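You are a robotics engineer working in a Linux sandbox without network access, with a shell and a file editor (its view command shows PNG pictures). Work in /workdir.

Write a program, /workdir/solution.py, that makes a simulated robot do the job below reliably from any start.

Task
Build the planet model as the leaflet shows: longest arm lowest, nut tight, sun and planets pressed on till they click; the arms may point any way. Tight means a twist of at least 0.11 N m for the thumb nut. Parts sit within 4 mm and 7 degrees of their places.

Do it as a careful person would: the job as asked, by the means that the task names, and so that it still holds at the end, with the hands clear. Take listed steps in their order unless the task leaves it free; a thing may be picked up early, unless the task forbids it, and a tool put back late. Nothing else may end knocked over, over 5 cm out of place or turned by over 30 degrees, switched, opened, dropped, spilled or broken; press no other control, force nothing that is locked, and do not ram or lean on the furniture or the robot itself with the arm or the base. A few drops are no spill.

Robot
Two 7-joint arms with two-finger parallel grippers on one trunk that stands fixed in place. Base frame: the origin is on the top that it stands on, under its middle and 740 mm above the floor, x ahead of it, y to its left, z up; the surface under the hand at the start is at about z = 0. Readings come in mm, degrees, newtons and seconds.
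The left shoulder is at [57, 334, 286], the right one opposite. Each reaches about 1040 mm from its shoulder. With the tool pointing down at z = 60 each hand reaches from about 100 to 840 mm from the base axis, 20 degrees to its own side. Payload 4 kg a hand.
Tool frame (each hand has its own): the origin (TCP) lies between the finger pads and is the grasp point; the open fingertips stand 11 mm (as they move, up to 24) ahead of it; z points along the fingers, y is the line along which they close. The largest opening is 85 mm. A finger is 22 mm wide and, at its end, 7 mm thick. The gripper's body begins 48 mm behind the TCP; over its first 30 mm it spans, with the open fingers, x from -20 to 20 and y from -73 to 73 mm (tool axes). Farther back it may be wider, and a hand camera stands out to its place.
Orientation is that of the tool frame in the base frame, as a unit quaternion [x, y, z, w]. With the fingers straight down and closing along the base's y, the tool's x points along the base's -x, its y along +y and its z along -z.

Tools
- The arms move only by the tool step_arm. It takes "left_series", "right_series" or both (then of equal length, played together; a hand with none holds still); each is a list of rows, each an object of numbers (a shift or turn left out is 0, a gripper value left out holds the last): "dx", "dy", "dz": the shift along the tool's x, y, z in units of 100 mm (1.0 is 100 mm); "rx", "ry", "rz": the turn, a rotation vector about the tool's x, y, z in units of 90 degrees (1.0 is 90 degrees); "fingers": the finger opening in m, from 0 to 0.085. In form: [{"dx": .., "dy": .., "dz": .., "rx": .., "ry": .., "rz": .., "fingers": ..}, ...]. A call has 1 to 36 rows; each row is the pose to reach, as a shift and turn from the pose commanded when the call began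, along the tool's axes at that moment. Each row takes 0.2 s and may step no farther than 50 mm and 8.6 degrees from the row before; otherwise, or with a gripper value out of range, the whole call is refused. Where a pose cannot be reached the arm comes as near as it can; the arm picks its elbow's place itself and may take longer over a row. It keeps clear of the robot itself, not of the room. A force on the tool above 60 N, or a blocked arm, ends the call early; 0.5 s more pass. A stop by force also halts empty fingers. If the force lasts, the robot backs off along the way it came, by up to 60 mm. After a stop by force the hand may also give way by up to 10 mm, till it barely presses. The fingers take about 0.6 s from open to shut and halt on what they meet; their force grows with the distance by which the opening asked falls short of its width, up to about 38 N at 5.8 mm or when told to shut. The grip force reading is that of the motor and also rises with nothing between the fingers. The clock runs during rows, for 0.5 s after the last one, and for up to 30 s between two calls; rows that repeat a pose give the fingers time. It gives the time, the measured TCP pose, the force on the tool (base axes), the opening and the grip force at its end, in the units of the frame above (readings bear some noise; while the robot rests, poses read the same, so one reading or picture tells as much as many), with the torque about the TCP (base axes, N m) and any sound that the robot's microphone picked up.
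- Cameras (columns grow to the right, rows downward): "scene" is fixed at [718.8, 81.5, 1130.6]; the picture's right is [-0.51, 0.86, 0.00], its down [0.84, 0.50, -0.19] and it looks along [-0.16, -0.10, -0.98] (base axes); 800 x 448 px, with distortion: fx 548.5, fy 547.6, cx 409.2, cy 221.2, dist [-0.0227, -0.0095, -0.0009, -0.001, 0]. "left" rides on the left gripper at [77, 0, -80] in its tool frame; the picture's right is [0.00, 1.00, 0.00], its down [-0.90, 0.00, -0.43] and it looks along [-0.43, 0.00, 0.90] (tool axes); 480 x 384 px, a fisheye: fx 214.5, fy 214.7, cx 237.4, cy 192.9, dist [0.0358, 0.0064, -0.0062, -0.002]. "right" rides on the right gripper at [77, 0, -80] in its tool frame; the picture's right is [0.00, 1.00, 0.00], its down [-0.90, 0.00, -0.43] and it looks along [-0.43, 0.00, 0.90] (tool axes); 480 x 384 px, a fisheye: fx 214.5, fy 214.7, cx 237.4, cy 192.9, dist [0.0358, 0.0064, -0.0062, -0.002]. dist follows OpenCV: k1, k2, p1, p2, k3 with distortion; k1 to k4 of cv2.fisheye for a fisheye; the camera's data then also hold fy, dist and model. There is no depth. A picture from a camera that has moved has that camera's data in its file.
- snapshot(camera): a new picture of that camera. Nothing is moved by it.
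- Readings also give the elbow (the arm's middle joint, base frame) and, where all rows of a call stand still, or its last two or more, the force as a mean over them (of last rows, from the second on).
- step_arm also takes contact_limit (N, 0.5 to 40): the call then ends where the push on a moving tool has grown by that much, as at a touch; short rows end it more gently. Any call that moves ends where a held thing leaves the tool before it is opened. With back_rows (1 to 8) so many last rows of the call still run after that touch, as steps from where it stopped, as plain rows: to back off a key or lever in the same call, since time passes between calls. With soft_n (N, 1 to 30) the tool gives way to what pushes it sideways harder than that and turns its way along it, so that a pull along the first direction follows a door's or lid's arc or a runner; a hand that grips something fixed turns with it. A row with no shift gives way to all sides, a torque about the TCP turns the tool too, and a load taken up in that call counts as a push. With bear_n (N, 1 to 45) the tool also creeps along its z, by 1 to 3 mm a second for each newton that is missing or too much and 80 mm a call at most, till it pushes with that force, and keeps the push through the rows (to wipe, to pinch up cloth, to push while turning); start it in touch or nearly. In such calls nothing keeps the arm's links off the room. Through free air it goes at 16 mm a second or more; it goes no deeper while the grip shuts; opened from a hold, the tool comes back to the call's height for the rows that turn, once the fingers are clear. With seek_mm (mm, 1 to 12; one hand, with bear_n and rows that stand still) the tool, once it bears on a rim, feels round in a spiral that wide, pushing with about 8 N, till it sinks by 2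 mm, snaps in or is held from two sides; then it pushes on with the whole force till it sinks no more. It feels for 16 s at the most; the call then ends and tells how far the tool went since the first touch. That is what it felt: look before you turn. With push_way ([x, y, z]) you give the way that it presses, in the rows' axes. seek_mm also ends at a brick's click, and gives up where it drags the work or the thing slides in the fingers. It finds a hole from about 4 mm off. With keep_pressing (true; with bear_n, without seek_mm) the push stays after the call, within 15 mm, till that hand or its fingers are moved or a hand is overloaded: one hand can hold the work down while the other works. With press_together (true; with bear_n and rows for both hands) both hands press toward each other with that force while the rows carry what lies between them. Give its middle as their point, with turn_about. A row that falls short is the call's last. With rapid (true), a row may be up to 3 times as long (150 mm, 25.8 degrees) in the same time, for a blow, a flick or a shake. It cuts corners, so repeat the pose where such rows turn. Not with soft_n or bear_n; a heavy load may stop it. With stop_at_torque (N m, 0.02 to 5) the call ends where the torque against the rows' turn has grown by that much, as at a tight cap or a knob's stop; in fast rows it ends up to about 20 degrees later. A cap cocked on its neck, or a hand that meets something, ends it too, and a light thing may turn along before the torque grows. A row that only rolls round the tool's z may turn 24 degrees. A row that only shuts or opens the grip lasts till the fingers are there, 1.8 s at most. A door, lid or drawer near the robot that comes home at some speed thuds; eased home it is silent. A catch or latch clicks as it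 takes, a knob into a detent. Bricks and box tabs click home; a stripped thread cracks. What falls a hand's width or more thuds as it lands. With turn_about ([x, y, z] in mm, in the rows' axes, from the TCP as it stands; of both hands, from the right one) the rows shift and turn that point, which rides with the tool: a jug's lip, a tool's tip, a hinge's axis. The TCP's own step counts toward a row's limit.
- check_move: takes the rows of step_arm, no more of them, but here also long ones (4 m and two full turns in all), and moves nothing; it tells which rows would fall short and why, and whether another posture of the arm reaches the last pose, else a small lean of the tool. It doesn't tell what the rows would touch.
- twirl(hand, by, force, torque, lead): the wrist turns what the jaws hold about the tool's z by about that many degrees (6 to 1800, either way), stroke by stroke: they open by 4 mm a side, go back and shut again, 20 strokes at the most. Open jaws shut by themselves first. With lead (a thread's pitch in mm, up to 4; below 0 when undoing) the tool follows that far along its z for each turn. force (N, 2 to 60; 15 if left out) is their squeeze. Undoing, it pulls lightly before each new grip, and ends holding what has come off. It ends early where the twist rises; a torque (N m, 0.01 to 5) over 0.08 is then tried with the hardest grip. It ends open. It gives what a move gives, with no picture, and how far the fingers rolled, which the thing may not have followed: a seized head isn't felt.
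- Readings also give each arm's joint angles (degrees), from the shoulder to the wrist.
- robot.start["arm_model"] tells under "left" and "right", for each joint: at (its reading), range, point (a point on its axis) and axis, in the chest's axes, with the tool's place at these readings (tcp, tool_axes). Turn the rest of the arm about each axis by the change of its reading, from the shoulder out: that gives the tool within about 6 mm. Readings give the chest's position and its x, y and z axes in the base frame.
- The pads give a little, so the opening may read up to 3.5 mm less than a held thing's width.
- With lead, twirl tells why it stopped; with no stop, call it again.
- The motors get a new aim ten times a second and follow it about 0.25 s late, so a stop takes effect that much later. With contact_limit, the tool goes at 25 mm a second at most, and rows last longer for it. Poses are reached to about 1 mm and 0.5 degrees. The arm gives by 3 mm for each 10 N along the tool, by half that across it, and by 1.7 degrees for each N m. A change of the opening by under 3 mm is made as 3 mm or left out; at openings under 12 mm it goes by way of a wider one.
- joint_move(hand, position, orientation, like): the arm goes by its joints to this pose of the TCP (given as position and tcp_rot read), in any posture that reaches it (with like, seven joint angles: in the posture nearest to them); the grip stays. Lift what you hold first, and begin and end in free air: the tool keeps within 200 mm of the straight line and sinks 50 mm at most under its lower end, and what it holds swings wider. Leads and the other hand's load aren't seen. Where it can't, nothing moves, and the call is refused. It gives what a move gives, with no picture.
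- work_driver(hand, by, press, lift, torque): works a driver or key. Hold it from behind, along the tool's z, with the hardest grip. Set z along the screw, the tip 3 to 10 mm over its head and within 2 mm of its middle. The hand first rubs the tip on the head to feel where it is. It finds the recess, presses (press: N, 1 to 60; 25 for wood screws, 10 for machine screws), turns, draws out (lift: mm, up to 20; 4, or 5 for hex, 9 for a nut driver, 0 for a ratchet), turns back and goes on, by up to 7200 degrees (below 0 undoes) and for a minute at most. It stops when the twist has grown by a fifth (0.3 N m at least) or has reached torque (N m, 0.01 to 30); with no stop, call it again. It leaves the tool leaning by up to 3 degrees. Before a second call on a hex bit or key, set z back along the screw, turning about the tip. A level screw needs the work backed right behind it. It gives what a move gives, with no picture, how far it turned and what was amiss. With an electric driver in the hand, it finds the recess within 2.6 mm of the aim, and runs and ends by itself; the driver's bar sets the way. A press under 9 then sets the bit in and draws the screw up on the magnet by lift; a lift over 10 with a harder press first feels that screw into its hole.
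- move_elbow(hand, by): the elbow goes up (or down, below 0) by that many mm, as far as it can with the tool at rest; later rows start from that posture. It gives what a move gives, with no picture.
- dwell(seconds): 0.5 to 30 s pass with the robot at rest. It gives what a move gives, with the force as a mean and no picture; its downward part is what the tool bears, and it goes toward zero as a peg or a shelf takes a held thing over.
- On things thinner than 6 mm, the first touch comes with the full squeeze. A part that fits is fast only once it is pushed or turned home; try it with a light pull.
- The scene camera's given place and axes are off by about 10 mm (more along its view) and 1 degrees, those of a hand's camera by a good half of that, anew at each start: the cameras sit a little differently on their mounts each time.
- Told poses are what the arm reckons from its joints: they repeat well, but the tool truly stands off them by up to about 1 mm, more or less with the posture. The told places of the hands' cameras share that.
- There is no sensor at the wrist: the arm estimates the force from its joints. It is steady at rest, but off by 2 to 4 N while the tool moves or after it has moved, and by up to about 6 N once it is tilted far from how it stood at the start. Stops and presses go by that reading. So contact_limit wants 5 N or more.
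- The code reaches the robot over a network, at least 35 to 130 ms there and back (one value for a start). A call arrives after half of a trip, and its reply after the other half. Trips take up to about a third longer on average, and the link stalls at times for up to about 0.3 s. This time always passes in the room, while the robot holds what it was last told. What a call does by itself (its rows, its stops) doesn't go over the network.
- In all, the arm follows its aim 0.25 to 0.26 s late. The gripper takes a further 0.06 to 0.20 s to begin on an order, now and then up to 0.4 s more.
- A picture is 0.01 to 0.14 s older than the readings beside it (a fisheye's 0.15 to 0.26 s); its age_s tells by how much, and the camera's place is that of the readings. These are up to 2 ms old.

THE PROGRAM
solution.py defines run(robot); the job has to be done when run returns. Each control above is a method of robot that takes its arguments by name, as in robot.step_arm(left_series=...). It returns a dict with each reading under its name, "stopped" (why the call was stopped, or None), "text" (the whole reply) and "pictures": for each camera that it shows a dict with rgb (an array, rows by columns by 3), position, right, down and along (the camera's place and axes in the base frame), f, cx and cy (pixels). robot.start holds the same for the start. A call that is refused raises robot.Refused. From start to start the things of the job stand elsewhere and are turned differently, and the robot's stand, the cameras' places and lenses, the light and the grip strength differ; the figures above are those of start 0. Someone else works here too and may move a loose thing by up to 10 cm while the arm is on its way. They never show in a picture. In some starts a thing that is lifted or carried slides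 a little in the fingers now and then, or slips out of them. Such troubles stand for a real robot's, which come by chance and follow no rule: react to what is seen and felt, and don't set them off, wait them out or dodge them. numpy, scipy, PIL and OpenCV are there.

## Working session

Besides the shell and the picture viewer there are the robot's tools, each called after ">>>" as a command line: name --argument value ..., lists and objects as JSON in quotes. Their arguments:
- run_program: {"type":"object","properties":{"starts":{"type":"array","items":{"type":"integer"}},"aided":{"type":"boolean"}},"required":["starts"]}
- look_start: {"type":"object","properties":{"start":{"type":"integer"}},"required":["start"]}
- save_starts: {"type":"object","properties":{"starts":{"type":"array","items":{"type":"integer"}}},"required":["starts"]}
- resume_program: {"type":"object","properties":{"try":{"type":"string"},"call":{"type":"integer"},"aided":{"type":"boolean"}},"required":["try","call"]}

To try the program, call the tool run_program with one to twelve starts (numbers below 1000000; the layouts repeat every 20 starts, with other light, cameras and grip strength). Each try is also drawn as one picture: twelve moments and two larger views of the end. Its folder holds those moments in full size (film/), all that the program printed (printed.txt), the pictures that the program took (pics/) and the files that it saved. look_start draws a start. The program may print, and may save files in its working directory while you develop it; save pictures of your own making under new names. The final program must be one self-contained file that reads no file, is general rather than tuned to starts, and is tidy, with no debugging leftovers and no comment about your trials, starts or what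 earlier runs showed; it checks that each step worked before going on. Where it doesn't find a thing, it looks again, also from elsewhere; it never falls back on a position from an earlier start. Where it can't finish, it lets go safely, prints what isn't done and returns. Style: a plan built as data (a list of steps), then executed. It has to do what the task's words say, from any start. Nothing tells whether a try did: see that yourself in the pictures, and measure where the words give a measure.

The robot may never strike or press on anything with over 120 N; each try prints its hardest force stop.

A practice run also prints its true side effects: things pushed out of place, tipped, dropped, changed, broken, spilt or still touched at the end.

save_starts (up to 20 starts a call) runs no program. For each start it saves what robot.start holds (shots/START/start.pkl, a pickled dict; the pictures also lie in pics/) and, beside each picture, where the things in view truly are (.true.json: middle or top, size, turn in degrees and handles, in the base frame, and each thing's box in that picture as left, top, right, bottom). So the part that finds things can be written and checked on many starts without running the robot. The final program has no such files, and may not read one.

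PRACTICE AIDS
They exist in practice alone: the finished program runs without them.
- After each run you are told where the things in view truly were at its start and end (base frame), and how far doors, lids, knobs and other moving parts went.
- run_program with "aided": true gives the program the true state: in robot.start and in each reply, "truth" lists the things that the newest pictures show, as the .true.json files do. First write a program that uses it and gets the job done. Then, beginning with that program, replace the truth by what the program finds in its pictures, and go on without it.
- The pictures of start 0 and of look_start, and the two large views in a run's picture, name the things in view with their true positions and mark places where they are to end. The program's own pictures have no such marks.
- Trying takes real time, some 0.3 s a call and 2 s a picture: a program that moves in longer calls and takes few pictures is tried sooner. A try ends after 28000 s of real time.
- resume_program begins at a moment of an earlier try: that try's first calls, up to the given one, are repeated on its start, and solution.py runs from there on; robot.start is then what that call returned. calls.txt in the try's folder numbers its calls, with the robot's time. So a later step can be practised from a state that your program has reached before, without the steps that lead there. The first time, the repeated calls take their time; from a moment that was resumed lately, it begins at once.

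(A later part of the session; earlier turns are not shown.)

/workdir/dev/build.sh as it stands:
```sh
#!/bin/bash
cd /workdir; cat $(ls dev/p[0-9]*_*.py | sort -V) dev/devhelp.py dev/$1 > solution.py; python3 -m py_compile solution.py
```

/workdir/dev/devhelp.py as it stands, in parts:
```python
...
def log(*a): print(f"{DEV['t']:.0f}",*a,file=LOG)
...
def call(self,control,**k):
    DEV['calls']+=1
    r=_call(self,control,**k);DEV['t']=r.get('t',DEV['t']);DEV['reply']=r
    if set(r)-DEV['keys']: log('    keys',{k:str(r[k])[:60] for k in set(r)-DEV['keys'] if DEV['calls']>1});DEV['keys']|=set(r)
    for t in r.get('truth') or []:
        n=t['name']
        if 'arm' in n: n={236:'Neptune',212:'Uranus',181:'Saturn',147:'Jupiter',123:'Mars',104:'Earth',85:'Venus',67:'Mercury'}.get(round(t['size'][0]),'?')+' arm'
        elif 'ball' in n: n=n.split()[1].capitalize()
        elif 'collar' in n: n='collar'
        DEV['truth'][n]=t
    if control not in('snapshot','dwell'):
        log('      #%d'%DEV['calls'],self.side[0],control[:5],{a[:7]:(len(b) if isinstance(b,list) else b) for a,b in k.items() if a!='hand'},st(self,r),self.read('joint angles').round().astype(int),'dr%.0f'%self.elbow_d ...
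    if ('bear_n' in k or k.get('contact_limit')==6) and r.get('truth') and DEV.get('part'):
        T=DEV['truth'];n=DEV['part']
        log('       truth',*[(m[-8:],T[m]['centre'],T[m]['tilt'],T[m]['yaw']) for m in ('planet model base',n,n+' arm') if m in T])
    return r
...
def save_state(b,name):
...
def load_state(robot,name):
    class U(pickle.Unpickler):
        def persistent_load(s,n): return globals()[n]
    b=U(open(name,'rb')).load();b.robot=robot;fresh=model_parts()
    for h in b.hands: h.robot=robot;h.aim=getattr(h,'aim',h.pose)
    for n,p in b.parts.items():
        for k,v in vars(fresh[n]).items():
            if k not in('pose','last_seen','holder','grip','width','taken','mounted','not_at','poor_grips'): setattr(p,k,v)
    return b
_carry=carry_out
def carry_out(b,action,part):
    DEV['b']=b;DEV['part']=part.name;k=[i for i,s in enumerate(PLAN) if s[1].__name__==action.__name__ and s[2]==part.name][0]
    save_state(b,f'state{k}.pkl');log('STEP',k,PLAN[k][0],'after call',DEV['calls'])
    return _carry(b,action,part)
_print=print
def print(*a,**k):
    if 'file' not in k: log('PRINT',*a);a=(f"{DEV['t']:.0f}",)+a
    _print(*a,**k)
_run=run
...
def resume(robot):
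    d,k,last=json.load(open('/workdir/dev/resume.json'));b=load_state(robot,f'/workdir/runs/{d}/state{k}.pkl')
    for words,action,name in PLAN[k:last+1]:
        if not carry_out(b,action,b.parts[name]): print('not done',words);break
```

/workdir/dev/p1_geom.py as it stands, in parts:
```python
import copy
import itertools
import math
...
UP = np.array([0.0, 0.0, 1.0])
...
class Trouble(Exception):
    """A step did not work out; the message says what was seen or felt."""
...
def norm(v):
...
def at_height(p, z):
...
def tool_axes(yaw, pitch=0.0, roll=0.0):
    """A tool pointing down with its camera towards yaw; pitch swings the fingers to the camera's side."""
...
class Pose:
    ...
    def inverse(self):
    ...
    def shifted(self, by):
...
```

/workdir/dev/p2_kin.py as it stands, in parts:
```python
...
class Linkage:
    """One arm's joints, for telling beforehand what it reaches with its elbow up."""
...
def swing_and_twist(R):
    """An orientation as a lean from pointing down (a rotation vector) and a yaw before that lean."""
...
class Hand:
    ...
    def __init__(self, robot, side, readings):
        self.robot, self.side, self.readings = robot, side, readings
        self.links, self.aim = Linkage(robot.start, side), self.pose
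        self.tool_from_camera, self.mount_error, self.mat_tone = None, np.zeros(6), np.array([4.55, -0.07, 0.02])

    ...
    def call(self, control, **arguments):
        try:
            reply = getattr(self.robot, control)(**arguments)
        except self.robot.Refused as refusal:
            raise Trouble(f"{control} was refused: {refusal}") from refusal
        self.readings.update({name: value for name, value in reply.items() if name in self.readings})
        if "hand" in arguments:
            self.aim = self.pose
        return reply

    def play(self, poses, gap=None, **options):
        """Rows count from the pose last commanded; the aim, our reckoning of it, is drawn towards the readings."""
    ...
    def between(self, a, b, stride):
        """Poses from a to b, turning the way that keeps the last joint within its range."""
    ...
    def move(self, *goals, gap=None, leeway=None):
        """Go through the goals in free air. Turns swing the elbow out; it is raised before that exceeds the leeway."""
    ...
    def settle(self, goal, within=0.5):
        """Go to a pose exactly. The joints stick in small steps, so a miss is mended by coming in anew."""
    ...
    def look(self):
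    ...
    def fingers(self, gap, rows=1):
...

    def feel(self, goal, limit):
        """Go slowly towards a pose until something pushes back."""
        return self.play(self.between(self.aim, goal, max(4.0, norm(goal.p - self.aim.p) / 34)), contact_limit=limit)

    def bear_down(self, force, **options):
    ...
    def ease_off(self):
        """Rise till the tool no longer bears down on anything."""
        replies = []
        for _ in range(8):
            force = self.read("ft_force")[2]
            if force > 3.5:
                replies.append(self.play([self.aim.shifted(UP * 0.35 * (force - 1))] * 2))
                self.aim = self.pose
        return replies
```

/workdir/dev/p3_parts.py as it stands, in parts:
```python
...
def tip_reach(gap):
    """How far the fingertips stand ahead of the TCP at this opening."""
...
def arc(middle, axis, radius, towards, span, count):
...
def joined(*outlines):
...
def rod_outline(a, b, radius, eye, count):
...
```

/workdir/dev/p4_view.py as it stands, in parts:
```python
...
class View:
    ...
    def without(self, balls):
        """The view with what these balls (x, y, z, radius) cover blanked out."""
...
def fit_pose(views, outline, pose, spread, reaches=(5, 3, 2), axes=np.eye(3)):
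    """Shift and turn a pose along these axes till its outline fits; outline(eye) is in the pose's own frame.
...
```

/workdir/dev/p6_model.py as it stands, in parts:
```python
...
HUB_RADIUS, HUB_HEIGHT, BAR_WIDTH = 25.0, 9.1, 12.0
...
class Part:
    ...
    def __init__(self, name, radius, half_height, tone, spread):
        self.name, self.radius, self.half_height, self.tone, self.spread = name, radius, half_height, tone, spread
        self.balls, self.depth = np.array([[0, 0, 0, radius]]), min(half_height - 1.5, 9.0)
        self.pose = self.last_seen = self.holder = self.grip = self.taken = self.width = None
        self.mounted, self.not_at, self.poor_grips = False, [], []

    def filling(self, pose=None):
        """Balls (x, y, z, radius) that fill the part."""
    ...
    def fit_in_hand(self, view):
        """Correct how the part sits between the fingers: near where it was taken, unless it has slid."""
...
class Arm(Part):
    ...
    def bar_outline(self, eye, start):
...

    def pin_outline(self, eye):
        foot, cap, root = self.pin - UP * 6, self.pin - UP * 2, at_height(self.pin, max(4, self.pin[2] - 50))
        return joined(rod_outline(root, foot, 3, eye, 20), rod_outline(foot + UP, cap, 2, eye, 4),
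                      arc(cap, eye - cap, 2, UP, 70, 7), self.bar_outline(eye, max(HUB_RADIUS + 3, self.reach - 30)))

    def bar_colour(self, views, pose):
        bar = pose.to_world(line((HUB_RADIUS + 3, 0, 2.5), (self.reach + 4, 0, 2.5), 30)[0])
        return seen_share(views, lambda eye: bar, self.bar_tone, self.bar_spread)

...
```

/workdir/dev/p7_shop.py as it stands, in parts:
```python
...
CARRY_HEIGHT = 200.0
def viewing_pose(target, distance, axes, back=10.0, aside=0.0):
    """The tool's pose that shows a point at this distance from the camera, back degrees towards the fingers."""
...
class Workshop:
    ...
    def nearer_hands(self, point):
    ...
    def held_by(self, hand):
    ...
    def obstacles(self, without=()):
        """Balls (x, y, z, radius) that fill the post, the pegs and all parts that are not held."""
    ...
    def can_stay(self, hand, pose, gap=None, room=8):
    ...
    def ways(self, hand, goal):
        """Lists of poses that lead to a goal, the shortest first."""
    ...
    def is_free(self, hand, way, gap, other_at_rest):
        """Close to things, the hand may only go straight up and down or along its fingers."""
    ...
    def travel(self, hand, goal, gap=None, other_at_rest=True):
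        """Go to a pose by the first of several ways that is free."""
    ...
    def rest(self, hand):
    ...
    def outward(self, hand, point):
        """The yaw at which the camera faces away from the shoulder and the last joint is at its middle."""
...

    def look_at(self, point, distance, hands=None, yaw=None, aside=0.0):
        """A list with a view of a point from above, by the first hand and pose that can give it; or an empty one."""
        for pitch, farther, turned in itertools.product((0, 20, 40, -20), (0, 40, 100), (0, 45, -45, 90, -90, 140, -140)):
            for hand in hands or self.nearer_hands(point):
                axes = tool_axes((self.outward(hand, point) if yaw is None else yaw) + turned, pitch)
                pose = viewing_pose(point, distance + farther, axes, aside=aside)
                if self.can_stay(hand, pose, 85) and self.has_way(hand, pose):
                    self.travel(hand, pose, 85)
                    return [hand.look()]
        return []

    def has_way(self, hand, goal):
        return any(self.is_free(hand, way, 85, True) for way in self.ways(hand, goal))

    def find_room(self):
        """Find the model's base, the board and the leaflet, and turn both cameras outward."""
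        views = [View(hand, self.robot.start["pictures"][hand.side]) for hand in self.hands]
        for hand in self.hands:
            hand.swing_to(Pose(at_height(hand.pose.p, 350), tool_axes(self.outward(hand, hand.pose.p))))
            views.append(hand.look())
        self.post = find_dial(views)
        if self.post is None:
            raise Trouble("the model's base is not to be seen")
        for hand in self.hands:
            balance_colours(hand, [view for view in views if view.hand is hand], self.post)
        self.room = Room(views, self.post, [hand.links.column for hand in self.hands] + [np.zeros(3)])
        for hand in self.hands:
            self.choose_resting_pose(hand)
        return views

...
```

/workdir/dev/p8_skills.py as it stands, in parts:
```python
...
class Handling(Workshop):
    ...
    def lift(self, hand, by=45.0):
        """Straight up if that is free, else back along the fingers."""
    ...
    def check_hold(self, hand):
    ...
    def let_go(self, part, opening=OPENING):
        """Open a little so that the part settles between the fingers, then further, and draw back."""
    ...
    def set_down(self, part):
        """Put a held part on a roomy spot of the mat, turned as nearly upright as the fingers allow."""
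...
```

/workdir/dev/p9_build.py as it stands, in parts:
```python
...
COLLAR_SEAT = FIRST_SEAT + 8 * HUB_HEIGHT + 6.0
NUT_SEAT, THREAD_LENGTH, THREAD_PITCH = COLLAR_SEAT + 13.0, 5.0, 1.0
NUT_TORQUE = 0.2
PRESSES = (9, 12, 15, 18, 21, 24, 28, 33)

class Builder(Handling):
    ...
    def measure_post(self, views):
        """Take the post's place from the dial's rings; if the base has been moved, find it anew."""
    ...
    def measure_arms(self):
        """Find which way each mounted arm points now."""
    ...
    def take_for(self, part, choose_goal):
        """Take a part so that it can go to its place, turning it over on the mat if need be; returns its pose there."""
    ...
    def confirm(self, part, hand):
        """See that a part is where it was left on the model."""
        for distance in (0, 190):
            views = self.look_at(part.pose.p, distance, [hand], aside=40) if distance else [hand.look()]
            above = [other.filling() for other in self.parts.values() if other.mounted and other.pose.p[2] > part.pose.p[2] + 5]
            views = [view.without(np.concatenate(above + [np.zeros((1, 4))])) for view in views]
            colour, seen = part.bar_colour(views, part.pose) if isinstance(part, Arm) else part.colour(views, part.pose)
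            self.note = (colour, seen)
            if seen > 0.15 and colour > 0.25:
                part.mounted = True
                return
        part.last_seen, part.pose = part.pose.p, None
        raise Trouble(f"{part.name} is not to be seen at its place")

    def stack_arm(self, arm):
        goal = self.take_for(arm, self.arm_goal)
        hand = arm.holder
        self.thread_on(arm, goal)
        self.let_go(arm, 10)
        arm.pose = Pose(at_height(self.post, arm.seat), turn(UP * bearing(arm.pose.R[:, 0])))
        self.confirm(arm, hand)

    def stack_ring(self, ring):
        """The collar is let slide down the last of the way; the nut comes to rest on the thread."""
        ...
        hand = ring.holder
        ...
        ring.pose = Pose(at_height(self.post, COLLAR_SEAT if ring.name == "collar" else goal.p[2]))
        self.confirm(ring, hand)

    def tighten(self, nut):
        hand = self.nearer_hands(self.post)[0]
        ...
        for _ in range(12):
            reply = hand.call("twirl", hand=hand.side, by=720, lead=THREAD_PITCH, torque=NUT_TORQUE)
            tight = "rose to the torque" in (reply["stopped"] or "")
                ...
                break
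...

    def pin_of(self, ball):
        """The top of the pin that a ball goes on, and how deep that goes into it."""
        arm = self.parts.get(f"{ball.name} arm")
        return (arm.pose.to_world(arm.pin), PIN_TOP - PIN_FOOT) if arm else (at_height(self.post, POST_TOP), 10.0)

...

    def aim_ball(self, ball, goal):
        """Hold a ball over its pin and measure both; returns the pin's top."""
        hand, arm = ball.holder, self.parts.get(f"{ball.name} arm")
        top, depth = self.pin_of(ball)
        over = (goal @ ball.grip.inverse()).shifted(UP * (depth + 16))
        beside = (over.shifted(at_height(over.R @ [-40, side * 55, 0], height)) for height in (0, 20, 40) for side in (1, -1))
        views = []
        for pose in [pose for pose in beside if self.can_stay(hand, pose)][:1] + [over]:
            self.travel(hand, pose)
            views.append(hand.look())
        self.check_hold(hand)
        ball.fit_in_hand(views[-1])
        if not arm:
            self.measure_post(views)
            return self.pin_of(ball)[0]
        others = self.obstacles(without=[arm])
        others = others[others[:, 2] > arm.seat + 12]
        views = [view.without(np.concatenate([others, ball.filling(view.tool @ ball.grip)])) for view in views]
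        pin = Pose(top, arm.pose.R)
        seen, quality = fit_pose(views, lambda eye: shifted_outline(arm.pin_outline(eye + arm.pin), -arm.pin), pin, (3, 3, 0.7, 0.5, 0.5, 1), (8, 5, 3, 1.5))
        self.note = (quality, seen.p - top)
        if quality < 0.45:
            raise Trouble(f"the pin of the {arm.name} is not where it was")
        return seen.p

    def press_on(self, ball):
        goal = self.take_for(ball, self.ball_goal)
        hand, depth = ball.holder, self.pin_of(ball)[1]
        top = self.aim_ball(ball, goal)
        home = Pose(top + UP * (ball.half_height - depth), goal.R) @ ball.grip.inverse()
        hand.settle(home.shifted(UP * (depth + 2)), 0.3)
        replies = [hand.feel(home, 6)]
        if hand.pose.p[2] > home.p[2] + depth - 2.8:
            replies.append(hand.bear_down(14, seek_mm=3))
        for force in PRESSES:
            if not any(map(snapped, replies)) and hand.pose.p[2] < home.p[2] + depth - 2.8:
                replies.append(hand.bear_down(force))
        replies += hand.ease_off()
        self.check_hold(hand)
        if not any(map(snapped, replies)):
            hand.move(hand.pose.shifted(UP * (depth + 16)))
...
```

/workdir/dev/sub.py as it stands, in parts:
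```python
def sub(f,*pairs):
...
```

```bash
cd /workdir/dev && python3 - <<'E'
from sub import *
sub('p2_kin.py',
("        self.links, self.aim = Linkage(robot.start, side), self.pose\n","        self.links, self.aim, self.sounds = Linkage(robot.start, side), self.pose, \"\"\n"),
("        if \"hand\" in arguments:\n","        self.sounds += f\" {reply.get('heard', '')}\"\n        if \"hand\" in arguments:\n"),
("        replies = []\n",""),("replies.append(self.play([self.aim.shifted(UP * 0.35 * (force - 1))] * 2))","self.play([self.aim.shifted(UP * 0.35 * (force - 1))] * 2)"),("        return replies\n",""),
("    def feel(self, goal, limit):","    def feel(self, goal, limit, stride=4.0):"),("max(4.0, norm(goal.p - self.aim.p) / 34)","max(stride, norm(goal.p - self.aim.p) / 34)"))
between('p7_shop.py','    def look_at','    def find_room','''    def look_at(self, point, distance, hands=None, yaw=None, aside=0.0):
        """A list with a view of a point from above, by the first hand and pose that can give it; or an empty one."""
        for pitch, farther, turned in itertools.product((0, 20, 40, -20), (0, 40, 100), (0, 45, -45, 90, -90, 140, -140)):
            for hand in hands or self.nearer_hands(point):
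                axes = tool_axes((self.outward(hand, point) if yaw is None else yaw) + turned, pitch)
                pose, gap = viewing_pose(point, distance + farther, axes, aside=aside), None if self.held_by(hand) else 85
                if self.can_stay(hand, pose, gap) and any(self.is_free(hand, way, gap, True) for way in self.ways(hand, pose)):
                    self.travel(hand, pose, gap)
                    return [hand.look()]
        return []

''')
between('p9_build.py','    def aim_ball','',"""    def aim_ball(self, ball, goal):
        \"\"\"Hold a ball over its pin and measure both; returns the pin's top.\"\"\"
        hand, arm = ball.holder, self.parts.get(f"{ball.name} arm")
        top, depth = self.pin_of(ball)
        over = (goal @ ball.grip.inverse()).shifted(UP * (depth + 16))
        beside = (over.shifted(at_height(over.R @ [-40, side * 55, 0], height)) for height in (0, 20, 40) for side in (1, -1))
        views = []
        for pose in [pose for pose in beside if self.can_stay(hand, pose)][:1] + [over]:
            self.travel(hand, pose)
            views.append(hand.look())
        self.check_hold(hand)
        ball.fit_in_hand(views[-1])
        if not arm:
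            self.measure_post(views)
            return self.pin_of(ball)[0]
        others = self.obstacles(without=[arm])
        others = others[others[:, 2] > arm.seat + 12]
        views = [view.without(np.concatenate([others, ball.filling(view.tool @ ball.grip)])) for view in views]
        seen, quality = fit_pose(views, arm.pin_outline, Pose(top, arm.pose.R), (3, 3, 0.7, 0.5, 0.5, 1), (8, 5, 3, 1.5))
        self.note = (quality, seen.p - top)
        if quality < 0.5 or norm(seen.p - top) > 6:
            self.measure_arms()
            raise Trouble(f"the pin of the {arm.name} is not where it was")
        return seen.p

    def press_till_click(self, hand, forces, home):
        \"\"\"Press harder and harder, as long as the hand sinks no more than the bending of the model explains.\"\"\"
        for force in forces:
            if "snap" not in hand.sounds and hand.pose.p[2] > home - 5 - 0.8 * force:
                hand.bear_down(force, soft_n=3)
        hand.ease_off()

    def press_from_above(self, ball, hand):
        \"\"\"Push a ball that sits loosely on its pin home with the shut fingers.\"\"\"
        touching = Pose(ball.pose.p + UP * (ball.body + tip_reach(0)), tool_axes(swing_and_twist(hand.pose.R)[1]))
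        self.travel(hand, touching.shifted(UP * 20), 0)
        hand.settle(touching.shifted(UP * 4))
        if hand.feel(touching.shifted(-UP * 8), 6, 1.5)["stopped"]:
            self.press_till_click(hand, PRESSES[2:], touching.p[2])
        self.lift(hand)

    def press_on(self, ball):
        \"\"\"Set a ball's socket on its pin, feeling for it if need be, and press till it clicks.\"\"\"
        goal = self.take_for(ball, self.ball_goal)
        hand, depth = ball.holder, self.pin_of(ball)[1]
        seated = Pose(self.aim_ball(ball, goal) + UP * (ball.half_height - depth), goal.R)
        home = seated @ ball.grip.inverse()
        hand.settle(home.shifted(UP * (depth + 2)), 0.35)
        hand.sounds, ball.stood_upright = "", False
        touched = hand.feel(home.shifted(-UP * 9), 6, 1.5)["stopped"]
        if touched and hand.pose.p[2] > home.p[2] + depth - 2.8:
            hand.bear_down(10, seek_mm=3)
        on_pin = touched and hand.pose.p[2] < home.p[2] + depth - 2.8 and norm((hand.pose.p - home.p)[:2]) < 5
        if on_pin:
            self.press_till_click(hand, PRESSES[:-3 if ball.name != "sun" else None], home.p[2])
        hand.ease_off()
        self.check_hold(hand)
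        if "snap" not in hand.sounds and not on_pin:
            hand.move(Pose(at_height(hand.pose.p, home.p[2] + depth + 16), home.R))
            raise Trouble(f"{ball.name} did not find its pin")
        self.let_go(ball, 10)
        ball.pose = seated
        if "snap" not in hand.sounds:
            self.confirm(ball, hand)
            self.press_from_above(ball, hand)
        if "snap" not in hand.sounds or "pop" in hand.sounds:
            raise Trouble(f"{ball.name} did not click")
        self.confirm(ball, hand)
        ball.mounted = True

    def recover(self):
        \"\"\"After trouble: notice what has been lost, and take the hands up out of the way.\"\"\"
        for hand in self.hands:
            with reported():
                hand.call("dwell", seconds=1.0)
                hand.ease_off()
                self.check_hold(hand)
            with reported():
                if self.room and hand.pose.p[2] < CARRY_HEIGHT - 20:
                    self.lift(hand, min(CARRY_HEIGHT - hand.pose.p[2], 110))

    def clear_hands(self):
        \"\"\"Put down whatever is still held, and take both hands away from the model.\"\"\"
        for hand in self.resting:
            with reported():
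                for part in self.held_by(hand):
                    self.set_down(part)
        for hand in self.resting:
            with reported():
                self.rest(hand)


@contextlib.contextmanager
def reported():
    try:
        yield
    except Trouble as trouble:
        print(f"  {trouble}")


# ---------------------------------------------------------------- the plan

PLANETS = ("Mercury", "Venus", "Earth", "Mars", "Jupiter", "Saturn", "Uranus", "Neptune")
PLAN = ([("find the base and the parts", Builder.take_stock, ())]
        + [(f"put the {name} arm on the post", Builder.stack_arm, (f"{name} arm",)) for name in reversed(PLANETS)]
        + [("put the collar on the post", Builder.stack_ring, ("collar",)),
           ("put the nut on the post", Builder.stack_ring, ("nut",)),
           ("tighten the nut", Builder.tighten, ("nut",))]
        + [(f"press {name} on", Builder.press_on, (name,)) for name in PLANETS]
        + [("press the sun on", Builder.press_on, ("sun",))])
TRIES = 8


def carry_out(builder, action, names):
    for _ in range(TRIES):
        with reported():
            action(builder, *(builder.parts[name] for name in names))
            return True
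        builder.recover()
    return False


def run(robot):
    builder, steps = Builder(robot), list(PLAN)
    while steps and carry_out(builder, *steps[0][1:]):
        print("done:", steps.pop(0)[0])
    builder.clear_hands()
    for words, _, _ in steps:
        print("NOT done:", words)
""")
sub('p9_build.py',("PRESSES = (9, 12, 15, 18, 21, 24, 28, 33)","PRESSES = (9, 13, 17, 21, 25, 29, 34, 39, 45)"),("NUT_TORQUE = 0.2","NUT_TORQUE = 0.3"),
("COLLAR_SEAT + 13.0, 5.0, 1.0","COLLAR_SEAT + 13.0, 6.0, 1.0"),("POST_TOP), 10.0)","POST_TOP), 13.0)"),
("lead=THREAD_PITCH, torque=NUT_TORQUE","force=20, torque=NUT_TORQUE, lead=THREAD_PITCH"),
("                part.mounted = True\n",""),
("        self.confirm(arm, hand)\n","        self.confirm(arm, hand)\n        arm.mounted = True\n"),
("        self.confirm(ring, hand)\n","        self.confirm(ring, hand)\n        ring.mounted = True\n"))
sub('p1_geom.py',("import copy\n","import contextlib\nimport copy\n"))
between('p6_model.py','    def pin_outline','    def bar_colour','''    def pin_outline(self, eye):
        """The pin, the riser and the bar's end, counted from the pin's top."""
        foot, cap, root = -UP * 6, -UP * 2, -UP * min(self.pin[2] - 4, 50)
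        points, directions = self.bar_outline(eye + self.pin, max(HUB_RADIUS + 3, self.reach - 30))
        return joined(rod_outline(root, foot, 3, eye, 20), rod_outline(foot + UP, cap, 2, eye, 4),
                      arc(cap, eye - cap, 2, UP, 70, 7), (points - self.pin, directions))

''')
sub('p6_model.py',("self.mounted, self.not_at, self.poor_grips = False, [], []","self.mounted, self.stood_upright, self.not_at, self.poor_grips = False, False, [], []"))
between('devhelp.py','_carry=carry_out','_print=print','''_carry=carry_out
def carry_out(b,action,names):
    DEV['b']=b;DEV['part']=names and names[0];k=[i for i,s in enumerate(PLAN) if s[1].__name__==action.__name__ and s[2]==names][0]-1
    save_state(b,f'state{k}.pkl');log('STEP',k,PLAN[k+1][0],'after call',DEV['calls']+DEV.get('c0',0))
    return _carry(b,action,names)
''')
sub('devhelp.py',("DEV.get('b') and 'wall","DEV.get('b') and DEV['b'].room and 'wall"),
("    for words,action,name in PLAN[k:last+1]:\n        if not carry_out(b,action,b.parts[name])","    for words,action,names in PLAN[k+1:last+2]:\n        if not carry_out(b,action,names)"),
("h.aim=getattr(h,'aim',h.pose)","h.aim=getattr(h,'aim',h.pose);h.sounds=''"),("'taken','mounted'","'taken','stood_upright','mounted'"),
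("    _print(*a,**k)","    if 'file' in k or a[1]!='done:': _print(*a,**k)"))
E
./build.sh e0.py
```

```text
(no output)
```

>>> run_program --starts '[1,2,3,4,5,6,7,8]' --aided true

```text
start 1: the program ran to its end; ended at 198 s after 151 calls; force stops 0; side effects: none; picture: runs/031_start1/film.png
truly, at the start (base frame, mm): planet model base middle [447.0, -1.0, 74.0], turned -40.0 degrees; planet arm middle [208.0, -116.0, 52.0], turned 45.0 degrees; planet arm middle [273.0, -133.0, 47.0], turned -135.0 degrees; planet arm middle [270.0, -217.0, 43.0], turned 45.0 degrees; planet arm middle [378.0, -192.0, 38.0], turned -135.0 degrees; planet arm middle [171.0, -378.0, 26.0], turned -133.0 degrees; planet arm middle [510.0, 186.0, 29.0], turned 45.0 degrees; planet arm middle [462.0, 361.0, 17.0], turned 16.0 degrees; planet arm middle [510.0, -145.0, 20.0], turned 45.0 degrees; brass collar middle [703.0, 242.0, 14.0], turned 114.0 degrees; model neptune ball middle [510.0, 117.0, 18.0], turned -44.0 degrees; model uranus ball middle [635.0, -61.0, 18.0], turned 19.0 degrees; model saturn ball middle [616.0, 265.0, 20.0], turned 114.0 degrees; model jupiter ball middle [771.0, 170.0, 23.0], turned 20.0 degrees; model mars ball middle [367.0, 95.0, 15.0], turned 172.0 degrees; model earth ball middle [666.0, 335.0, 17.0], turned 54.0 degrees
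truly, at the end (base frame, mm): planet model base middle [447.0, -1.0, 74.0], turned -40.0 degrees; planet arm middle [208.0, -116.0, 52.0], turned 45.0 degrees; planet arm middle [273.0, -133.0, 47.0], turned -135.0 degrees; planet arm middle [270.0, -217.0, 43.0], turned 45.0 degrees; planet arm middle [378.0, -192.0, 38.0], turned -135.0 degrees; planet arm middle [171.0, -378.0, 26.0], turned -133.0 degrees; planet arm middle [510.0, 186.0, 29.0], turned 45.0 degrees; planet arm middle [462.0, 361.0, 17.0], turned 16.0 degrees; planet arm middle [510.0, -145.0, 20.0], turned 45.0 degrees; brass collar middle [703.0, 242.0, 14.0], turned 114.0 degrees; model neptune ball middle [510.0, 117.0, 18.0], turned -44.0 degrees; model uranus ball middle [635.0, -61.0, 18.0], turned 19.0 degrees; model saturn ball middle [616.0, 265.0, 20.0], turned 114.0 degrees; model jupiter ball middle [771.0, 170.0, 23.0], turned 20.0 degrees; model mars ball middle [367.0, 95.0, 15.0], turned 172.0 degrees; model earth ball middle [666.0, 335.0, 17.0], turned 54.0 degrees
118   the right hand has no free way to [ 323. -453.  340.]
136   the right hand has no free way to [ 323. -453.  340.]
145   the right hand has no free way to [ 323. -453.  340.]
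155   the right hand has no free way to [ 323. -453.  340.]
164   the right hand has no free way to [ 323. -453.  340.]
173   the right hand has no free way to [ 323. -453.  340.]
182   the right hand has no free way to [ 323. -453.  340.]
192   the right hand has no free way to [ 323. -453.  340.]
198   the right hand has no free way to [ 323. -453.  340.]
198 NOT done: find the base and the parts
198 NOT done: put the Neptune arm on the post
198 NOT done: put the Uranus arm on the post
198 NOT done: put the Saturn arm on the post
198 NOT done: put the Jupiter arm on the post
198 NOT done: put the Mars arm on the post
198 NOT done: put the Earth arm on the post
198 NOT done: put the Venus arm on the post
198 NOT done: put the Mercury arm on the post
198 NOT done: put the collar on the post
198 NOT done: put the nut on the post
198 NOT done: tighten the nut
198 NOT done: press Mercury on
198 NOT done: press Venus on
198 NOT done: press Earth on
198 NOT done: press Mars on
198 NOT done: press Jupiter on
198 NOT done: press Saturn on
198 NOT done: press Uranus on
198 NOT done: press Neptune on
198 NOT done: press the sun on
198 end 151 calls 55 views

start 2: the program ran to its end; ended at 2645 s after 1840 calls; force stops 0; side effects: none; picture: runs/031_start2/film.png
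truly, at the start (base frame, mm): planet model base middle [480.0, -20.0, 74.0], turned 90.0 degrees; planet arm middle [379.0, -285.0, 52.0], turned 90.0 degrees; planet arm middle [437.0, -251.0, 47.0], turned -90.0 degrees; planet arm middle [345.0, -485.0, 35.0], turned -164.0 degrees; planet arm middle [620.0, -188.0, 38.0], turned 5.0 degrees; planet arm middle [625.0, -443.0, 30.0], turned 55.0 degrees; planet arm middle [379.0, 142.0, 29.0], turned 90.0 degrees; planet arm middle [340.0, 371.0, 25.0], turned -172.0 degrees; planet arm middle [638.0, 19.0, 20.0], turned 0.0 degrees; brass collar middle [662.0, 181.0, 10.0], turned -83.0 degrees; model neptune ball middle [422.0, 231.0, 18.0], turned -93.0 degrees; model uranus ball middle [471.0, 406.0, 9.0], turned 43.0 degrees; model saturn ball middle [362.0, 280.0, 20.0], turned -114.0 degrees; model jupiter ball middle [600.0, 372.0, 23.0], turned 177.0 degrees; model mars ball middle [413.0, 293.0, 15.0], turned -24.0 degrees; model earth ball middle [352.0, -40.0, 17.0], turned -93.0 degrees
truly, at the end (base frame, mm): planet model base middle [480.0, -20.0, 74.0], turned 90.0 degrees; planet arm middle [496.0, 71.0, 72.0], turned 80.0 degrees; planet arm middle [440.0, -91.0, 76.0], turned -120.0 degrees; planet arm middle [512.0, 36.0, 81.0], turned 60.0 degrees; planet arm middle [483.0, -69.0, 85.0], turned -86.0 degrees; planet arm middle [448.0, -4.0, 90.0], turned 154.0 degrees; planet arm middle [481.0, 7.0, 94.0], turned 89.0 degrees; planet arm middle [468.0, -33.0, 99.0], turned -132.0 degrees; planet arm middle [488.0, -22.0, 103.0], turned -14.0 degrees; brass collar middle [480.0, -20.0, 106.0], turned 76.0 degrees; model neptune ball middle [516.0, 181.0, 120.0], turned 106.0 degrees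; model uranus ball middle [390.0, -178.0, 120.0], turned 129.0 degrees; model saturn ball middle [554.0, 110.0, 122.0], turned 55.0 degrees; model jupiter ball middle [488.0, -136.0, 125.0], turned 168.0 degrees; model mars ball middle [398.0, 21.0, 117.0], turned -113.0 degrees; model earth ball middle [481.0, 53.0, 119.0], turned -2.0 degrees
756   collar has been moved
1128   the pin of the Mercury arm is not where it was
1191   the pin of the Mercury arm is not where it was
1298   the left hand did not get there: out of reach
1505   Venus did not click
1796   the pin of the Venus arm is not where it was
2600   the right hand did not get there: out of reach
2605   the right hand did not get there: out of reach
2610   the right hand did not get there: out of reach
2615   the right hand did not get there: out of reach
2620   the right hand did not get there: out of reach
2625   the right hand did not get there: out of reach
2630   the right hand did not get there: out of reach
2635   the right hand did not get there: out of reach
2645 NOT done: press the sun on
2645 end 1840 calls 254 views

start 3: the program ran to its end; ended at 5731 s after 4272 calls; force stops 0; side effects: none; picture: runs/031_start3/film.png
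truly, at the start (base frame, mm): planet model base middle [469.0, -29.0, 74.0], turned -173.0 degrees; planet arm middle [379.0, -285.0, 52.0], turned 90.0 degrees; planet arm middle [437.0, -251.0, 47.0], turned -90.0 degrees; planet arm middle [480.0, -503.0, 38.0], turned -70.0 degrees; planet arm middle [553.0, -219.0, 38.0], turned -90.0 degrees; planet arm middle [596.0, -392.0, 34.0], turned -70.0 degrees; planet arm middle [379.0, 142.0, 29.0], turned 90.0 degrees; planet arm middle [251.0, 264.0, 17.0], turned -127.0 degrees; planet arm middle [634.0, -203.0, 20.0], turned -153.0 degrees; brass collar middle [481.0, 96.0, 14.0], turned -86.0 degrees; model neptune ball middle [366.0, 367.0, 18.0], turned -73.0 degrees; model uranus ball middle [631.0, 2.0, 18.0], turned 93.0 degrees; model saturn ball middle [444.0, 180.0, 20.0], turned -138.0 degrees; model jupiter ball middle [616.0, -80.0, 23.0], turned -115.0 degrees; model mars ball middle [355.0, 268.0, 15.0], turned -55.0 degrees; model earth ball middle [414.0, 361.0, 17.0], turned -69.0 degrees
truly, at the end (base frame, mm): planet model base middle [469.0, -29.0, 74.0], turned -173.0 degrees; planet arm middle [487.0, -120.0, 72.0], turned -79.0 degrees; planet arm middle [435.0, -102.0, 76.0], turned -115.0 degrees; planet arm middle [411.0, 1.0, 81.0], turned 153.0 degrees; planet arm middle [471.0, -77.0, 85.0], turned -87.0 degrees; planet arm middle [434.0, -39.0, 90.0], turned -163.0 degrees; planet arm middle [448.0, -12.0, 94.0], turned 141.0 degrees; planet arm middle [486.0, -25.0, 99.0], turned 13.0 degrees; planet arm middle [465.0, -37.0, 103.0], turned -115.0 degrees; brass collar middle [469.0, -29.0, 106.0], turned 155.0 degrees; model neptune ball middle [507.0, -230.0, 120.0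], turned 5.0 degrees; model uranus ball middle [392.0, -192.0, 120.0], turned 53.0 degrees; model saturn ball middle [336.0, 40.0, 122.0], turned -7.0 degrees; model jupiter ball middle [474.0, -145.0, 125.0], turned 35.0 degrees; model mars ball middle [381.0, -55.0, 117.0], turned 176.0 degrees; model earth ball middle [412.0, 17.0, 119.0], turned 152.0 degrees
341   Neptune arm could not be turned the right way up
537   Neptune arm could not be turned the right way up
714   Neptune arm could not be turned the right way up
1676   Mercury did not find its pin
1740   the pin of the Mercury arm is not where it was
2750   Neptune could not be turned the right way up
3236   Neptune could not be turned the right way up
3640   Neptune could not be turned the right way up
4086   Neptune could not be turned the right way up
4491   Neptune could not be turned the right way up
4958   Neptune could not be turned the right way up
5731 end 4272 calls 540 views

start 4: the program ran to its end; ended at 663 s after 478 calls; force stops 0; side effects: none; picture: runs/031_start4/film.png
truly, at the start (base frame, mm): planet model base middle [480.0, 80.0, 74.0], turned 90.0 degrees; planet arm middle [379.0, -185.0, 52.0], turned 90.0 degrees; planet arm middle [437.0, -151.0, 47.0], turned -90.0 degrees; planet arm middle [563.0, -386.0, 35.0], turned -21.0 degrees; planet arm middle [553.0, -119.0, 38.0], turned -90.0 degrees; planet arm middle [611.0, -242.0, 34.0], turned 90.0 degrees; planet arm middle [212.0, 339.0, 21.0], turned 130.0 degrees; planet arm middle [371.0, 471.0, 25.0], turned 95.0 degrees; planet arm middle [654.0, -67.0, 19.0], turned -114.0 degrees; brass collar middle [564.0, 356.0, 14.0], turned 130.0 degrees; model neptune ball middle [375.0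, 338.0, 18.0], turned 114.0 degrees; model uranus ball middle [586.0, 413.0, 18.0], turned -57.0 degrees; model saturn ball middle [416.0, 232.0, 20.0], turned 75.0 degrees; model jupiter ball middle [649.0, 82.0, 23.0], turned -54.0 degrees; model mars ball middle [457.0, 409.0, 15.0], turned -77.0 degrees; model earth ball middle [280.0, 220.0, 9.0], turned -136.0 degrees
truly, at the end (base frame, mm): planet model base middle [480.0, 80.0, 74.0], turned 90.0 degrees; planet arm middle [503.0, 170.0, 72.0], turned 76.0 degrees; planet arm middle [455.0, 2.0, 76.0], turned -108.0 degrees; planet arm middle [419.0, 102.0, 81.0], turned 160.0 degrees; planet arm middle [498.0, 34.0, 85.0], turned -68.0 degrees; planet arm middle [456.0, 52.0, 90.0], turned -131.0 degrees; planet arm middle [212.0, 339.0, 21.0], turned 130.0 degrees; planet arm middle [371.0, 471.0, 25.0], turned 95.0 degrees; planet arm middle [654.0, -67.0, 19.0], turned -114.0 degrees; brass collar middle [564.0, 356.0, 14.0], turned 130.0 degrees; model neptune ball middle [375.0, 338.0, 18.0], turned 114.0 degrees; model uranus ball middle [586.0, 413.0, 18.0], turned -57.0 degrees; model saturn ball middle [416.0, 232.0, 20.0], turned 75.0 degrees; model jupiter ball middle [649.0, 82.0, 23.0], turned -54.0 degrees; model mars ball middle [457.0, 409.0, 15.0], turned -77.0 degrees; model earth ball middle [280.0, 220.0, 9.0], turned -136.0 degrees
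468   there is no room to take Earth arm
496   there is no room to take Earth arm
520   there is no room to take Earth arm
547   there is no room to take Earth arm
572   there is no room to take Earth arm
598   there is no room to take Earth arm
622   there is no room to take Earth arm
649   there is no room to take Earth arm
663 NOT done: put the Earth arm on the post
663 NOT done: put the Venus arm on the post
663 NOT done: put the Mercury arm on the post
663 NOT done: put the collar on the post
663 NOT done: put the nut on the post
663 NOT done: tighten the nut
663 NOT done: press Mercury on
663 NOT done: press Venus on
663 NOT done: press Earth on
663 NOT done: press Mars on
663 NOT done: press Jupiter on
663 NOT done: press Saturn on
663 NOT done: press Uranus on
663 NOT done: press Neptune on
663 NOT done: press the sun on
663 end 478 calls 78 views

start 5: the program ran to its end; ended at 1574 s after 1428 calls; force stops 0; side effects: none; picture: runs/031_start5/film.png
truly, at the start (base frame, mm): planet model base middle [467.0, 71.0, 74.0], turned 45.0 degrees; planet arm middle [208.0, -45.0, 52.0], turned 45.0 degrees; planet arm middle [273.0, -62.0, 47.0], turned -135.0 degrees; planet arm middle [270.0, -147.0, 43.0], turned 45.0 degrees; planet arm middle [378.0, -121.0, 38.0], turned -135.0 degrees; planet arm middle [188.0, -292.0, 26.0], turned 156.0 degrees; planet arm middle [483.0, 269.0, 29.0], turned -139.0 degrees; planet arm middle [648.0, 392.0, 25.0], turned -128.0 degrees; planet arm middle [500.0, -132.0, 20.0], turned -29.0 degrees; brass collar middle [764.0, 236.0, 14.0], turned -109.0 degrees; model neptune ball middle [548.0, 349.0, 18.0], turned 177.0 degrees; model uranus ball middle [628.0, 47.0, 18.0], turned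 1.0 degrees; model saturn ball middle [392.0, 210.0, 13.0], turned -159.0 degrees; model jupiter ball middle [585.0, -14.0, 23.0], turned 116.0 degrees; model mars ball middle [708.0, 347.0, 15.0], turned -143.0 degrees; model earth ball middle [612.0, 232.0, 17.0], turned -2.0 degrees
truly, at the end (base frame, mm): planet model base middle [467.0, 71.0, 74.0], turned 45.0 degrees; planet arm middle [512.0, -10.0, 72.0], turned -60.0 degrees; planet arm middle [189.0, -227.0, 47.0], turned -77.0 degrees; planet arm middle [270.0, -147.0, 43.0], turned 45.0 degrees; planet arm middle [378.0, -121.0, 38.0], turned -135.0 degrees; planet arm middle [188.0, -292.0, 26.0], turned 156.0 degrees; planet arm middle [483.0, 269.0, 29.0], turned -139.0 degrees; planet arm middle [648.0, 392.0, 25.0], turned -128.0 degrees; planet arm middle [500.0, -132.0, 20.0], turned -29.0 degrees; brass collar middle [764.0, 236.0, 14.0], turned -109.0 degrees; model neptune ball middle [548.0, 349.0, 18.0], turned 177.0 degrees; model uranus ball middle [628.0, 47.0, 18.0], turned 1.0 degrees; model saturn ball middle [393.0, 211.0, 12.0], turned -160.0 degrees; model jupiter ball middle [585.0, -14.0, 23.0], turned 116.0 degrees; model mars ball middle [708.0, 347.0, 15.0], turned -143.0 degrees; model earth ball middle [612.0, 232.0, 17.0], turned 0.0 degrees
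477   Uranus arm could not be turned the right way up
633   Uranus arm could not be turned the right way up
788   Uranus arm could not be turned the right way up
945   Uranus arm could not be turned the right way up
1101   Uranus arm could not be turned the right way up
1256   Uranus arm could not be turned the right way up
1410   Uranus arm could not be turned the right way up
1566   Uranus arm could not be turned the right way up
1574 NOT done: put the Uranus arm on the post
1574 NOT done: put the Saturn arm on the post
1574 NOT done: put the Jupiter arm on the post
1574 NOT done: put the Mars arm on the post
1574 NOT done: put the Earth arm on the post
1574 NOT done: put the Venus arm on the post
1574 NOT done: put the Mercury arm on the post
1574 NOT done: put the collar on the post
1574 NOT done: put the nut on the post
1574 NOT done: tighten the nut
1574 NOT done: press Mercury on
1574 NOT done: press Venus on
1574 NOT done: press Earth on
1574 NOT done: press Mars on
1574 NOT done: press Jupiter on
1574 NOT done: press Saturn on
1574 NOT done: press Uranus on
1574 NOT done: press Neptune on
1574 NOT done: press the sun on
1574 end 1428 calls 270 views

start 6: the program ran to its end; ended at 739 s after 528 calls; force stops 0; side effects: none; picture: runs/031_start6/film.png
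truly, at the start (base frame, mm): planet model base middle [426.0, 11.0, 74.0], turned 44.0 degrees; planet arm middle [206.0, -108.0, 52.0], turned 45.0 degrees; planet arm middle [271.0, -125.0, 47.0], turned -135.0 degrees; planet arm middle [269.0, -210.0, 43.0], turned 45.0 degrees; planet arm middle [376.0, -184.0, 38.0], turned -135.0 degrees; planet arm middle [252.0, -363.0, 34.0], turned -178.0 degrees; planet arm middle [522.0, 213.0, 29.0], turned -52.0 degrees; planet arm middle [610.0, 358.0, 24.0], turned -61.0 degrees; planet arm middle [621.0, -97.0, 17.0], turned -79.0 degrees; brass collar middle [589.0, -29.0, 14.0], turned -16.0 degrees; model neptune ball middle [715.0, 308.0, 18.0], turned 179.0 degrees; model uranus ball middle [696.0, 83.0, 18.0], turned -123.0 degrees; model saturn ball middle [667.0, 233.0, 20.0], turned -18.0 degrees; model jupiter ball middle [619.0, 100.0, 23.0], turned 18.0 degrees; model mars ball middle [462.0, 383.0, 7.0], turned 83.0 degrees; model earth ball middle [531.0, 102.0, 17.0], turned -143.0 degrees
truly, at the end (base frame, mm): planet model base middle [426.0, 11.0, 74.0], turned 44.0 degrees; planet arm middle [478.0, -66.0, 72.0], turned -56.0 degrees; planet arm middle [355.0, -27.0, 76.0], turned -152.0 degrees; planet arm middle [438.0, 75.0, 81.0], turned 80.0 degrees; planet arm middle [402.0, -31.0, 85.0], turned -119.0 degrees; planet arm middle [252.0, -363.0, 34.0], turned -178.0 degrees; planet arm middle [522.0, 213.0, 29.0], turned -52.0 degrees; planet arm middle [610.0, 358.0, 24.0], turned -61.0 degrees; planet arm middle [621.0, -97.0, 17.0], turned -79.0 degrees; brass collar middle [589.0, -29.0, 14.0], turned -16.0 degrees; model neptune ball middle [715.0, 308.0, 18.0], turned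 179.0 degrees; model uranus ball middle [696.0, 83.0, 18.0], turned -123.0 degrees; model saturn ball middle [667.0, 233.0, 20.0], turned -18.0 degrees; model jupiter ball middle [618.0, 100.0, 23.0], turned 18.0 degrees; model mars ball middle [462.0, 383.0, 7.0], turned 83.0 degrees; model earth ball middle [531.0, 102.0, 17.0], turned -143.0 degrees
501   there is no room to take Mars arm
534   there is no room to take Mars arm
568   there is no room to take Mars arm
600   there is no room to take Mars arm
626   there is no room to take Mars arm
659   there is no room to take Mars arm
692   there is no room to take Mars arm
726   there is no room to take Mars arm
739 NOT done: put the Mars arm on the post
739 NOT done: put the Earth arm on the post
739 NOT done: put the Venus arm on the post
739 NOT done: put the Mercury arm on the post
739 NOT done: put the collar on the post
739 NOT done: put the nut on the post
739 NOT done: tighten the nut
739 NOT done: press Mercury on
739 NOT done: press Venus on
739 NOT done: press Earth on
739 NOT done: press Mars on
739 NOT done: press Jupiter on
739 NOT done: press Saturn on
739 NOT done: press Uranus on
739 NOT done: press Neptune on
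739 NOT done: press the sun on
739 end 528 calls 80 views

start 7: the program ran to its end; ended at 211 s after 152 calls; force stops 0; side effects: none; picture: runs/031_start7/film.png
truly, at the start (base frame, mm): planet model base middle [467.0, 0.0, 74.0], turned 45.0 degrees; planet arm middle [208.0, -116.0, 52.0], turned 45.0 degrees; planet arm middle [273.0, -133.0, 47.0], turned -135.0 degrees; planet arm middle [270.0, -217.0, 43.0], turned 45.0 degrees; planet arm middle [378.0, -192.0, 38.0], turned -135.0 degrees; planet arm middle [320.0, -352.0, 34.0], turned -81.0 degrees; planet arm middle [510.0, 186.0, 29.0], turned 45.0 degrees; planet arm middle [606.0, 282.0, 25.0], turned 45.0 degrees; planet arm middle [549.0, -160.0, 20.0], turned 60.0 degrees; brass collar middle [790.0, 93.0, 14.0], turned 104.0 degrees; model neptune ball middle [531.0, 336.0, 10.0], turned 168.0 degrees; model uranus ball middle [666.0, -79.0, 10.0], turned -83.0 degrees; model saturn ball middle [646.0, 206.0, 20.0], turned -104.0 degrees; model jupiter ball middle [831.0, 136.0, 23.0], turned 101.0 degrees; model mars ball middle [645.0, 346.0, 15.0], turned -106.0 degrees; model earth ball middle [518.0, 123.0, 17.0], turned -150.0 degrees
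truly, at the end (base frame, mm): planet model base middle [467.0, 0.0, 74.0], turned 45.0 degrees; planet arm middle [208.0, -116.0, 52.0], turned 45.0 degrees; planet arm middle [273.0, -133.0, 47.0], turned -135.0 degrees; planet arm middle [270.0, -217.0, 43.0], turned 45.0 degrees; planet arm middle [378.0, -192.0, 38.0], turned -135.0 degrees; planet arm middle [320.0, -352.0, 34.0], turned -81.0 degrees; planet arm middle [510.0, 186.0, 29.0], turned 45.0 degrees; planet arm middle [606.0, 282.0, 25.0], turned 45.0 degrees; planet arm middle [549.0, -160.0, 20.0], turned 60.0 degrees; brass collar middle [790.0, 93.0, 14.0], turned 104.0 degrees; model neptune ball middle [531.0, 336.0, 10.0], turned 168.0 degrees; model uranus ball middle [666.0, -79.0, 10.0], turned -83.0 degrees; model saturn ball middle [646.0, 206.0, 20.0], turned -104.0 degrees; model jupiter ball middle [831.0, 136.0, 23.0], turned 101.0 degrees; model mars ball middle [645.0, 346.0, 15.0], turned -106.0 degrees; model earth ball middle [518.0, 123.0, 17.0], turned -150.0 degrees
128   the right hand has no free way to [ 323. -453.  340.]
145   the right hand has no free way to [ 323. -453.  340.]
156   the right hand has no free way to [ 323. -453.  340.]
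166   the right hand has no free way to [ 323. -453.  340.]
175   the right hand has no free way to [ 323. -453.  340.]
185   the right hand has no free way to [ 323. -453.  340.]
195   the right hand has no free way to [ 323. -453.  340.]
204   the right hand has no free way to [ 323. -453.  340.]
211   the right hand has no free way to [ 323. -453.  340.]
211 NOT done: find the base and the parts
211 NOT done: put the Neptune arm on the post
211 NOT done: put the Uranus arm on the post
211 NOT done: put the Saturn arm on the post
211 NOT done: put the Jupiter arm on the post
211 NOT done: put the Mars arm on the post
211 NOT done: put the Earth arm on the post
211 NOT done: put the Venus arm on the post
211 NOT done: put the Mercury arm on the post
211 NOT done: put the collar on the post
211 NOT done: put the nut on the post
211 NOT done: tighten the nut
211 NOT done: press Mercury on
211 NOT done: press Venus on
211 NOT done: press Earth on
211 NOT done: press Mars on
211 NOT done: press Jupiter on
211 NOT done: press Saturn on
211 NOT done: press Uranus on
211 NOT done: press Neptune on
211 NOT done: press the sun on
211 end 152 calls 55 views

start 8: the program ran to its end; ended at 1807 s after 1207 calls; force stops 0; side effects: uranus is still touched; picture: runs/031_start8/film.png
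truly, at the start (base frame, mm): planet model base middle [480.0, -20.0, 74.0], turned 90.0 degrees; planet arm middle [379.0, -285.0, 52.0], turned 90.0 degrees; planet arm middle [437.0, -251.0, 47.0], turned -90.0 degrees; planet arm middle [427.0, -475.0, 35.0], turned -165.0 degrees; planet arm middle [566.0, -205.0, 38.0], turned -10.0 degrees; planet arm middle [580.0, -289.0, 34.0], turned 177.0 degrees; planet arm middle [379.0, 142.0, 29.0], turned 90.0 degrees; planet arm middle [314.0, 278.0, 21.0], turned -139.0 degrees; planet arm middle [613.0, -49.0, 20.0], turned 92.0 degrees; brass collar middle [543.0, 200.0, 14.0], turned 37.0 degrees; model neptune ball middle [421.0, 250.0, 18.0], turned 165.0 degrees; model uranus ball middle [532.0, 315.0, 18.0], turned 156.0 degrees; model saturn ball middle [418.0, 336.0, 20.0], turned 124.0 degrees; model jupiter ball middle [474.0, 365.0, 23.0], turned 89.0 degrees; model mars ball middle [433.0, 135.0, 15.0], turned -87.0 degrees; model earth ball middle [331.0, -49.0, 9.0], turned 25.0 degrees
truly, at the end (base frame, mm): planet model base middle [480.0, -21.0, 74.0], turned 90.0 degrees; planet arm middle [415.0, -86.0, 72.0], turned -135.0 degrees; planet arm middle [451.0, -97.0, 76.0], turned -111.0 degrees; planet arm middle [418.0, 0.0, 81.0], turned 162.0 degrees; planet arm middle [486.0, -68.0, 85.0], turned -83.0 degrees; planet arm middle [453.0, -45.0, 90.0], turned -138.0 degrees; planet arm middle [464.0, 2.0, 94.0], turned 126.0 degrees; planet arm middle [491.0, -6.0, 99.0], turned 53.0 degrees; planet arm middle [480.0, -29.0, 103.0], turned -88.0 degrees; brass collar middle [480.0, -20.0, 106.0], turned -149.0 degrees; model neptune ball middle [421.0, 250.0, 18.0], turned 165.0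 degrees; model uranus ball middle [340.0, -379.0, 318.0], turned 82.0 degrees; model saturn ball middle [338.0, 26.0, 122.0], turned 94.0 degrees; model jupiter ball middle [494.0, -135.0, 125.0], turned -99.0 degrees; model mars ball middle [412.0, -82.0, 117.0], turned -16.0 degrees; model earth ball middle [437.0, 39.0, 119.0], turned 98.0 degrees
805   Mercury has been moved
1575   the left hand did not get there: out of reach
1650   the right hand has no free way to [ 517. -266.   54.]
1674   the right hand has no free way to [ 517. -267.   54.]
1698   the right hand has no free way to [ 517. -266.   54.]
1722   the right hand has no free way to [ 517. -267.   54.]
1747   the right hand has no free way to [ 517. -266.   54.]
1772   the right hand has no free way to [ 517. -267.   54.]
1795   the right hand has no free way to [ 517. -267.   54.]
1799   the right hand has no free way to [ 517. -267.   54.]
1807 NOT done: press Uranus on
1807 NOT done: press Neptune on
1807 NOT done: press the sun on
1807 end 1207 calls 184 views
```

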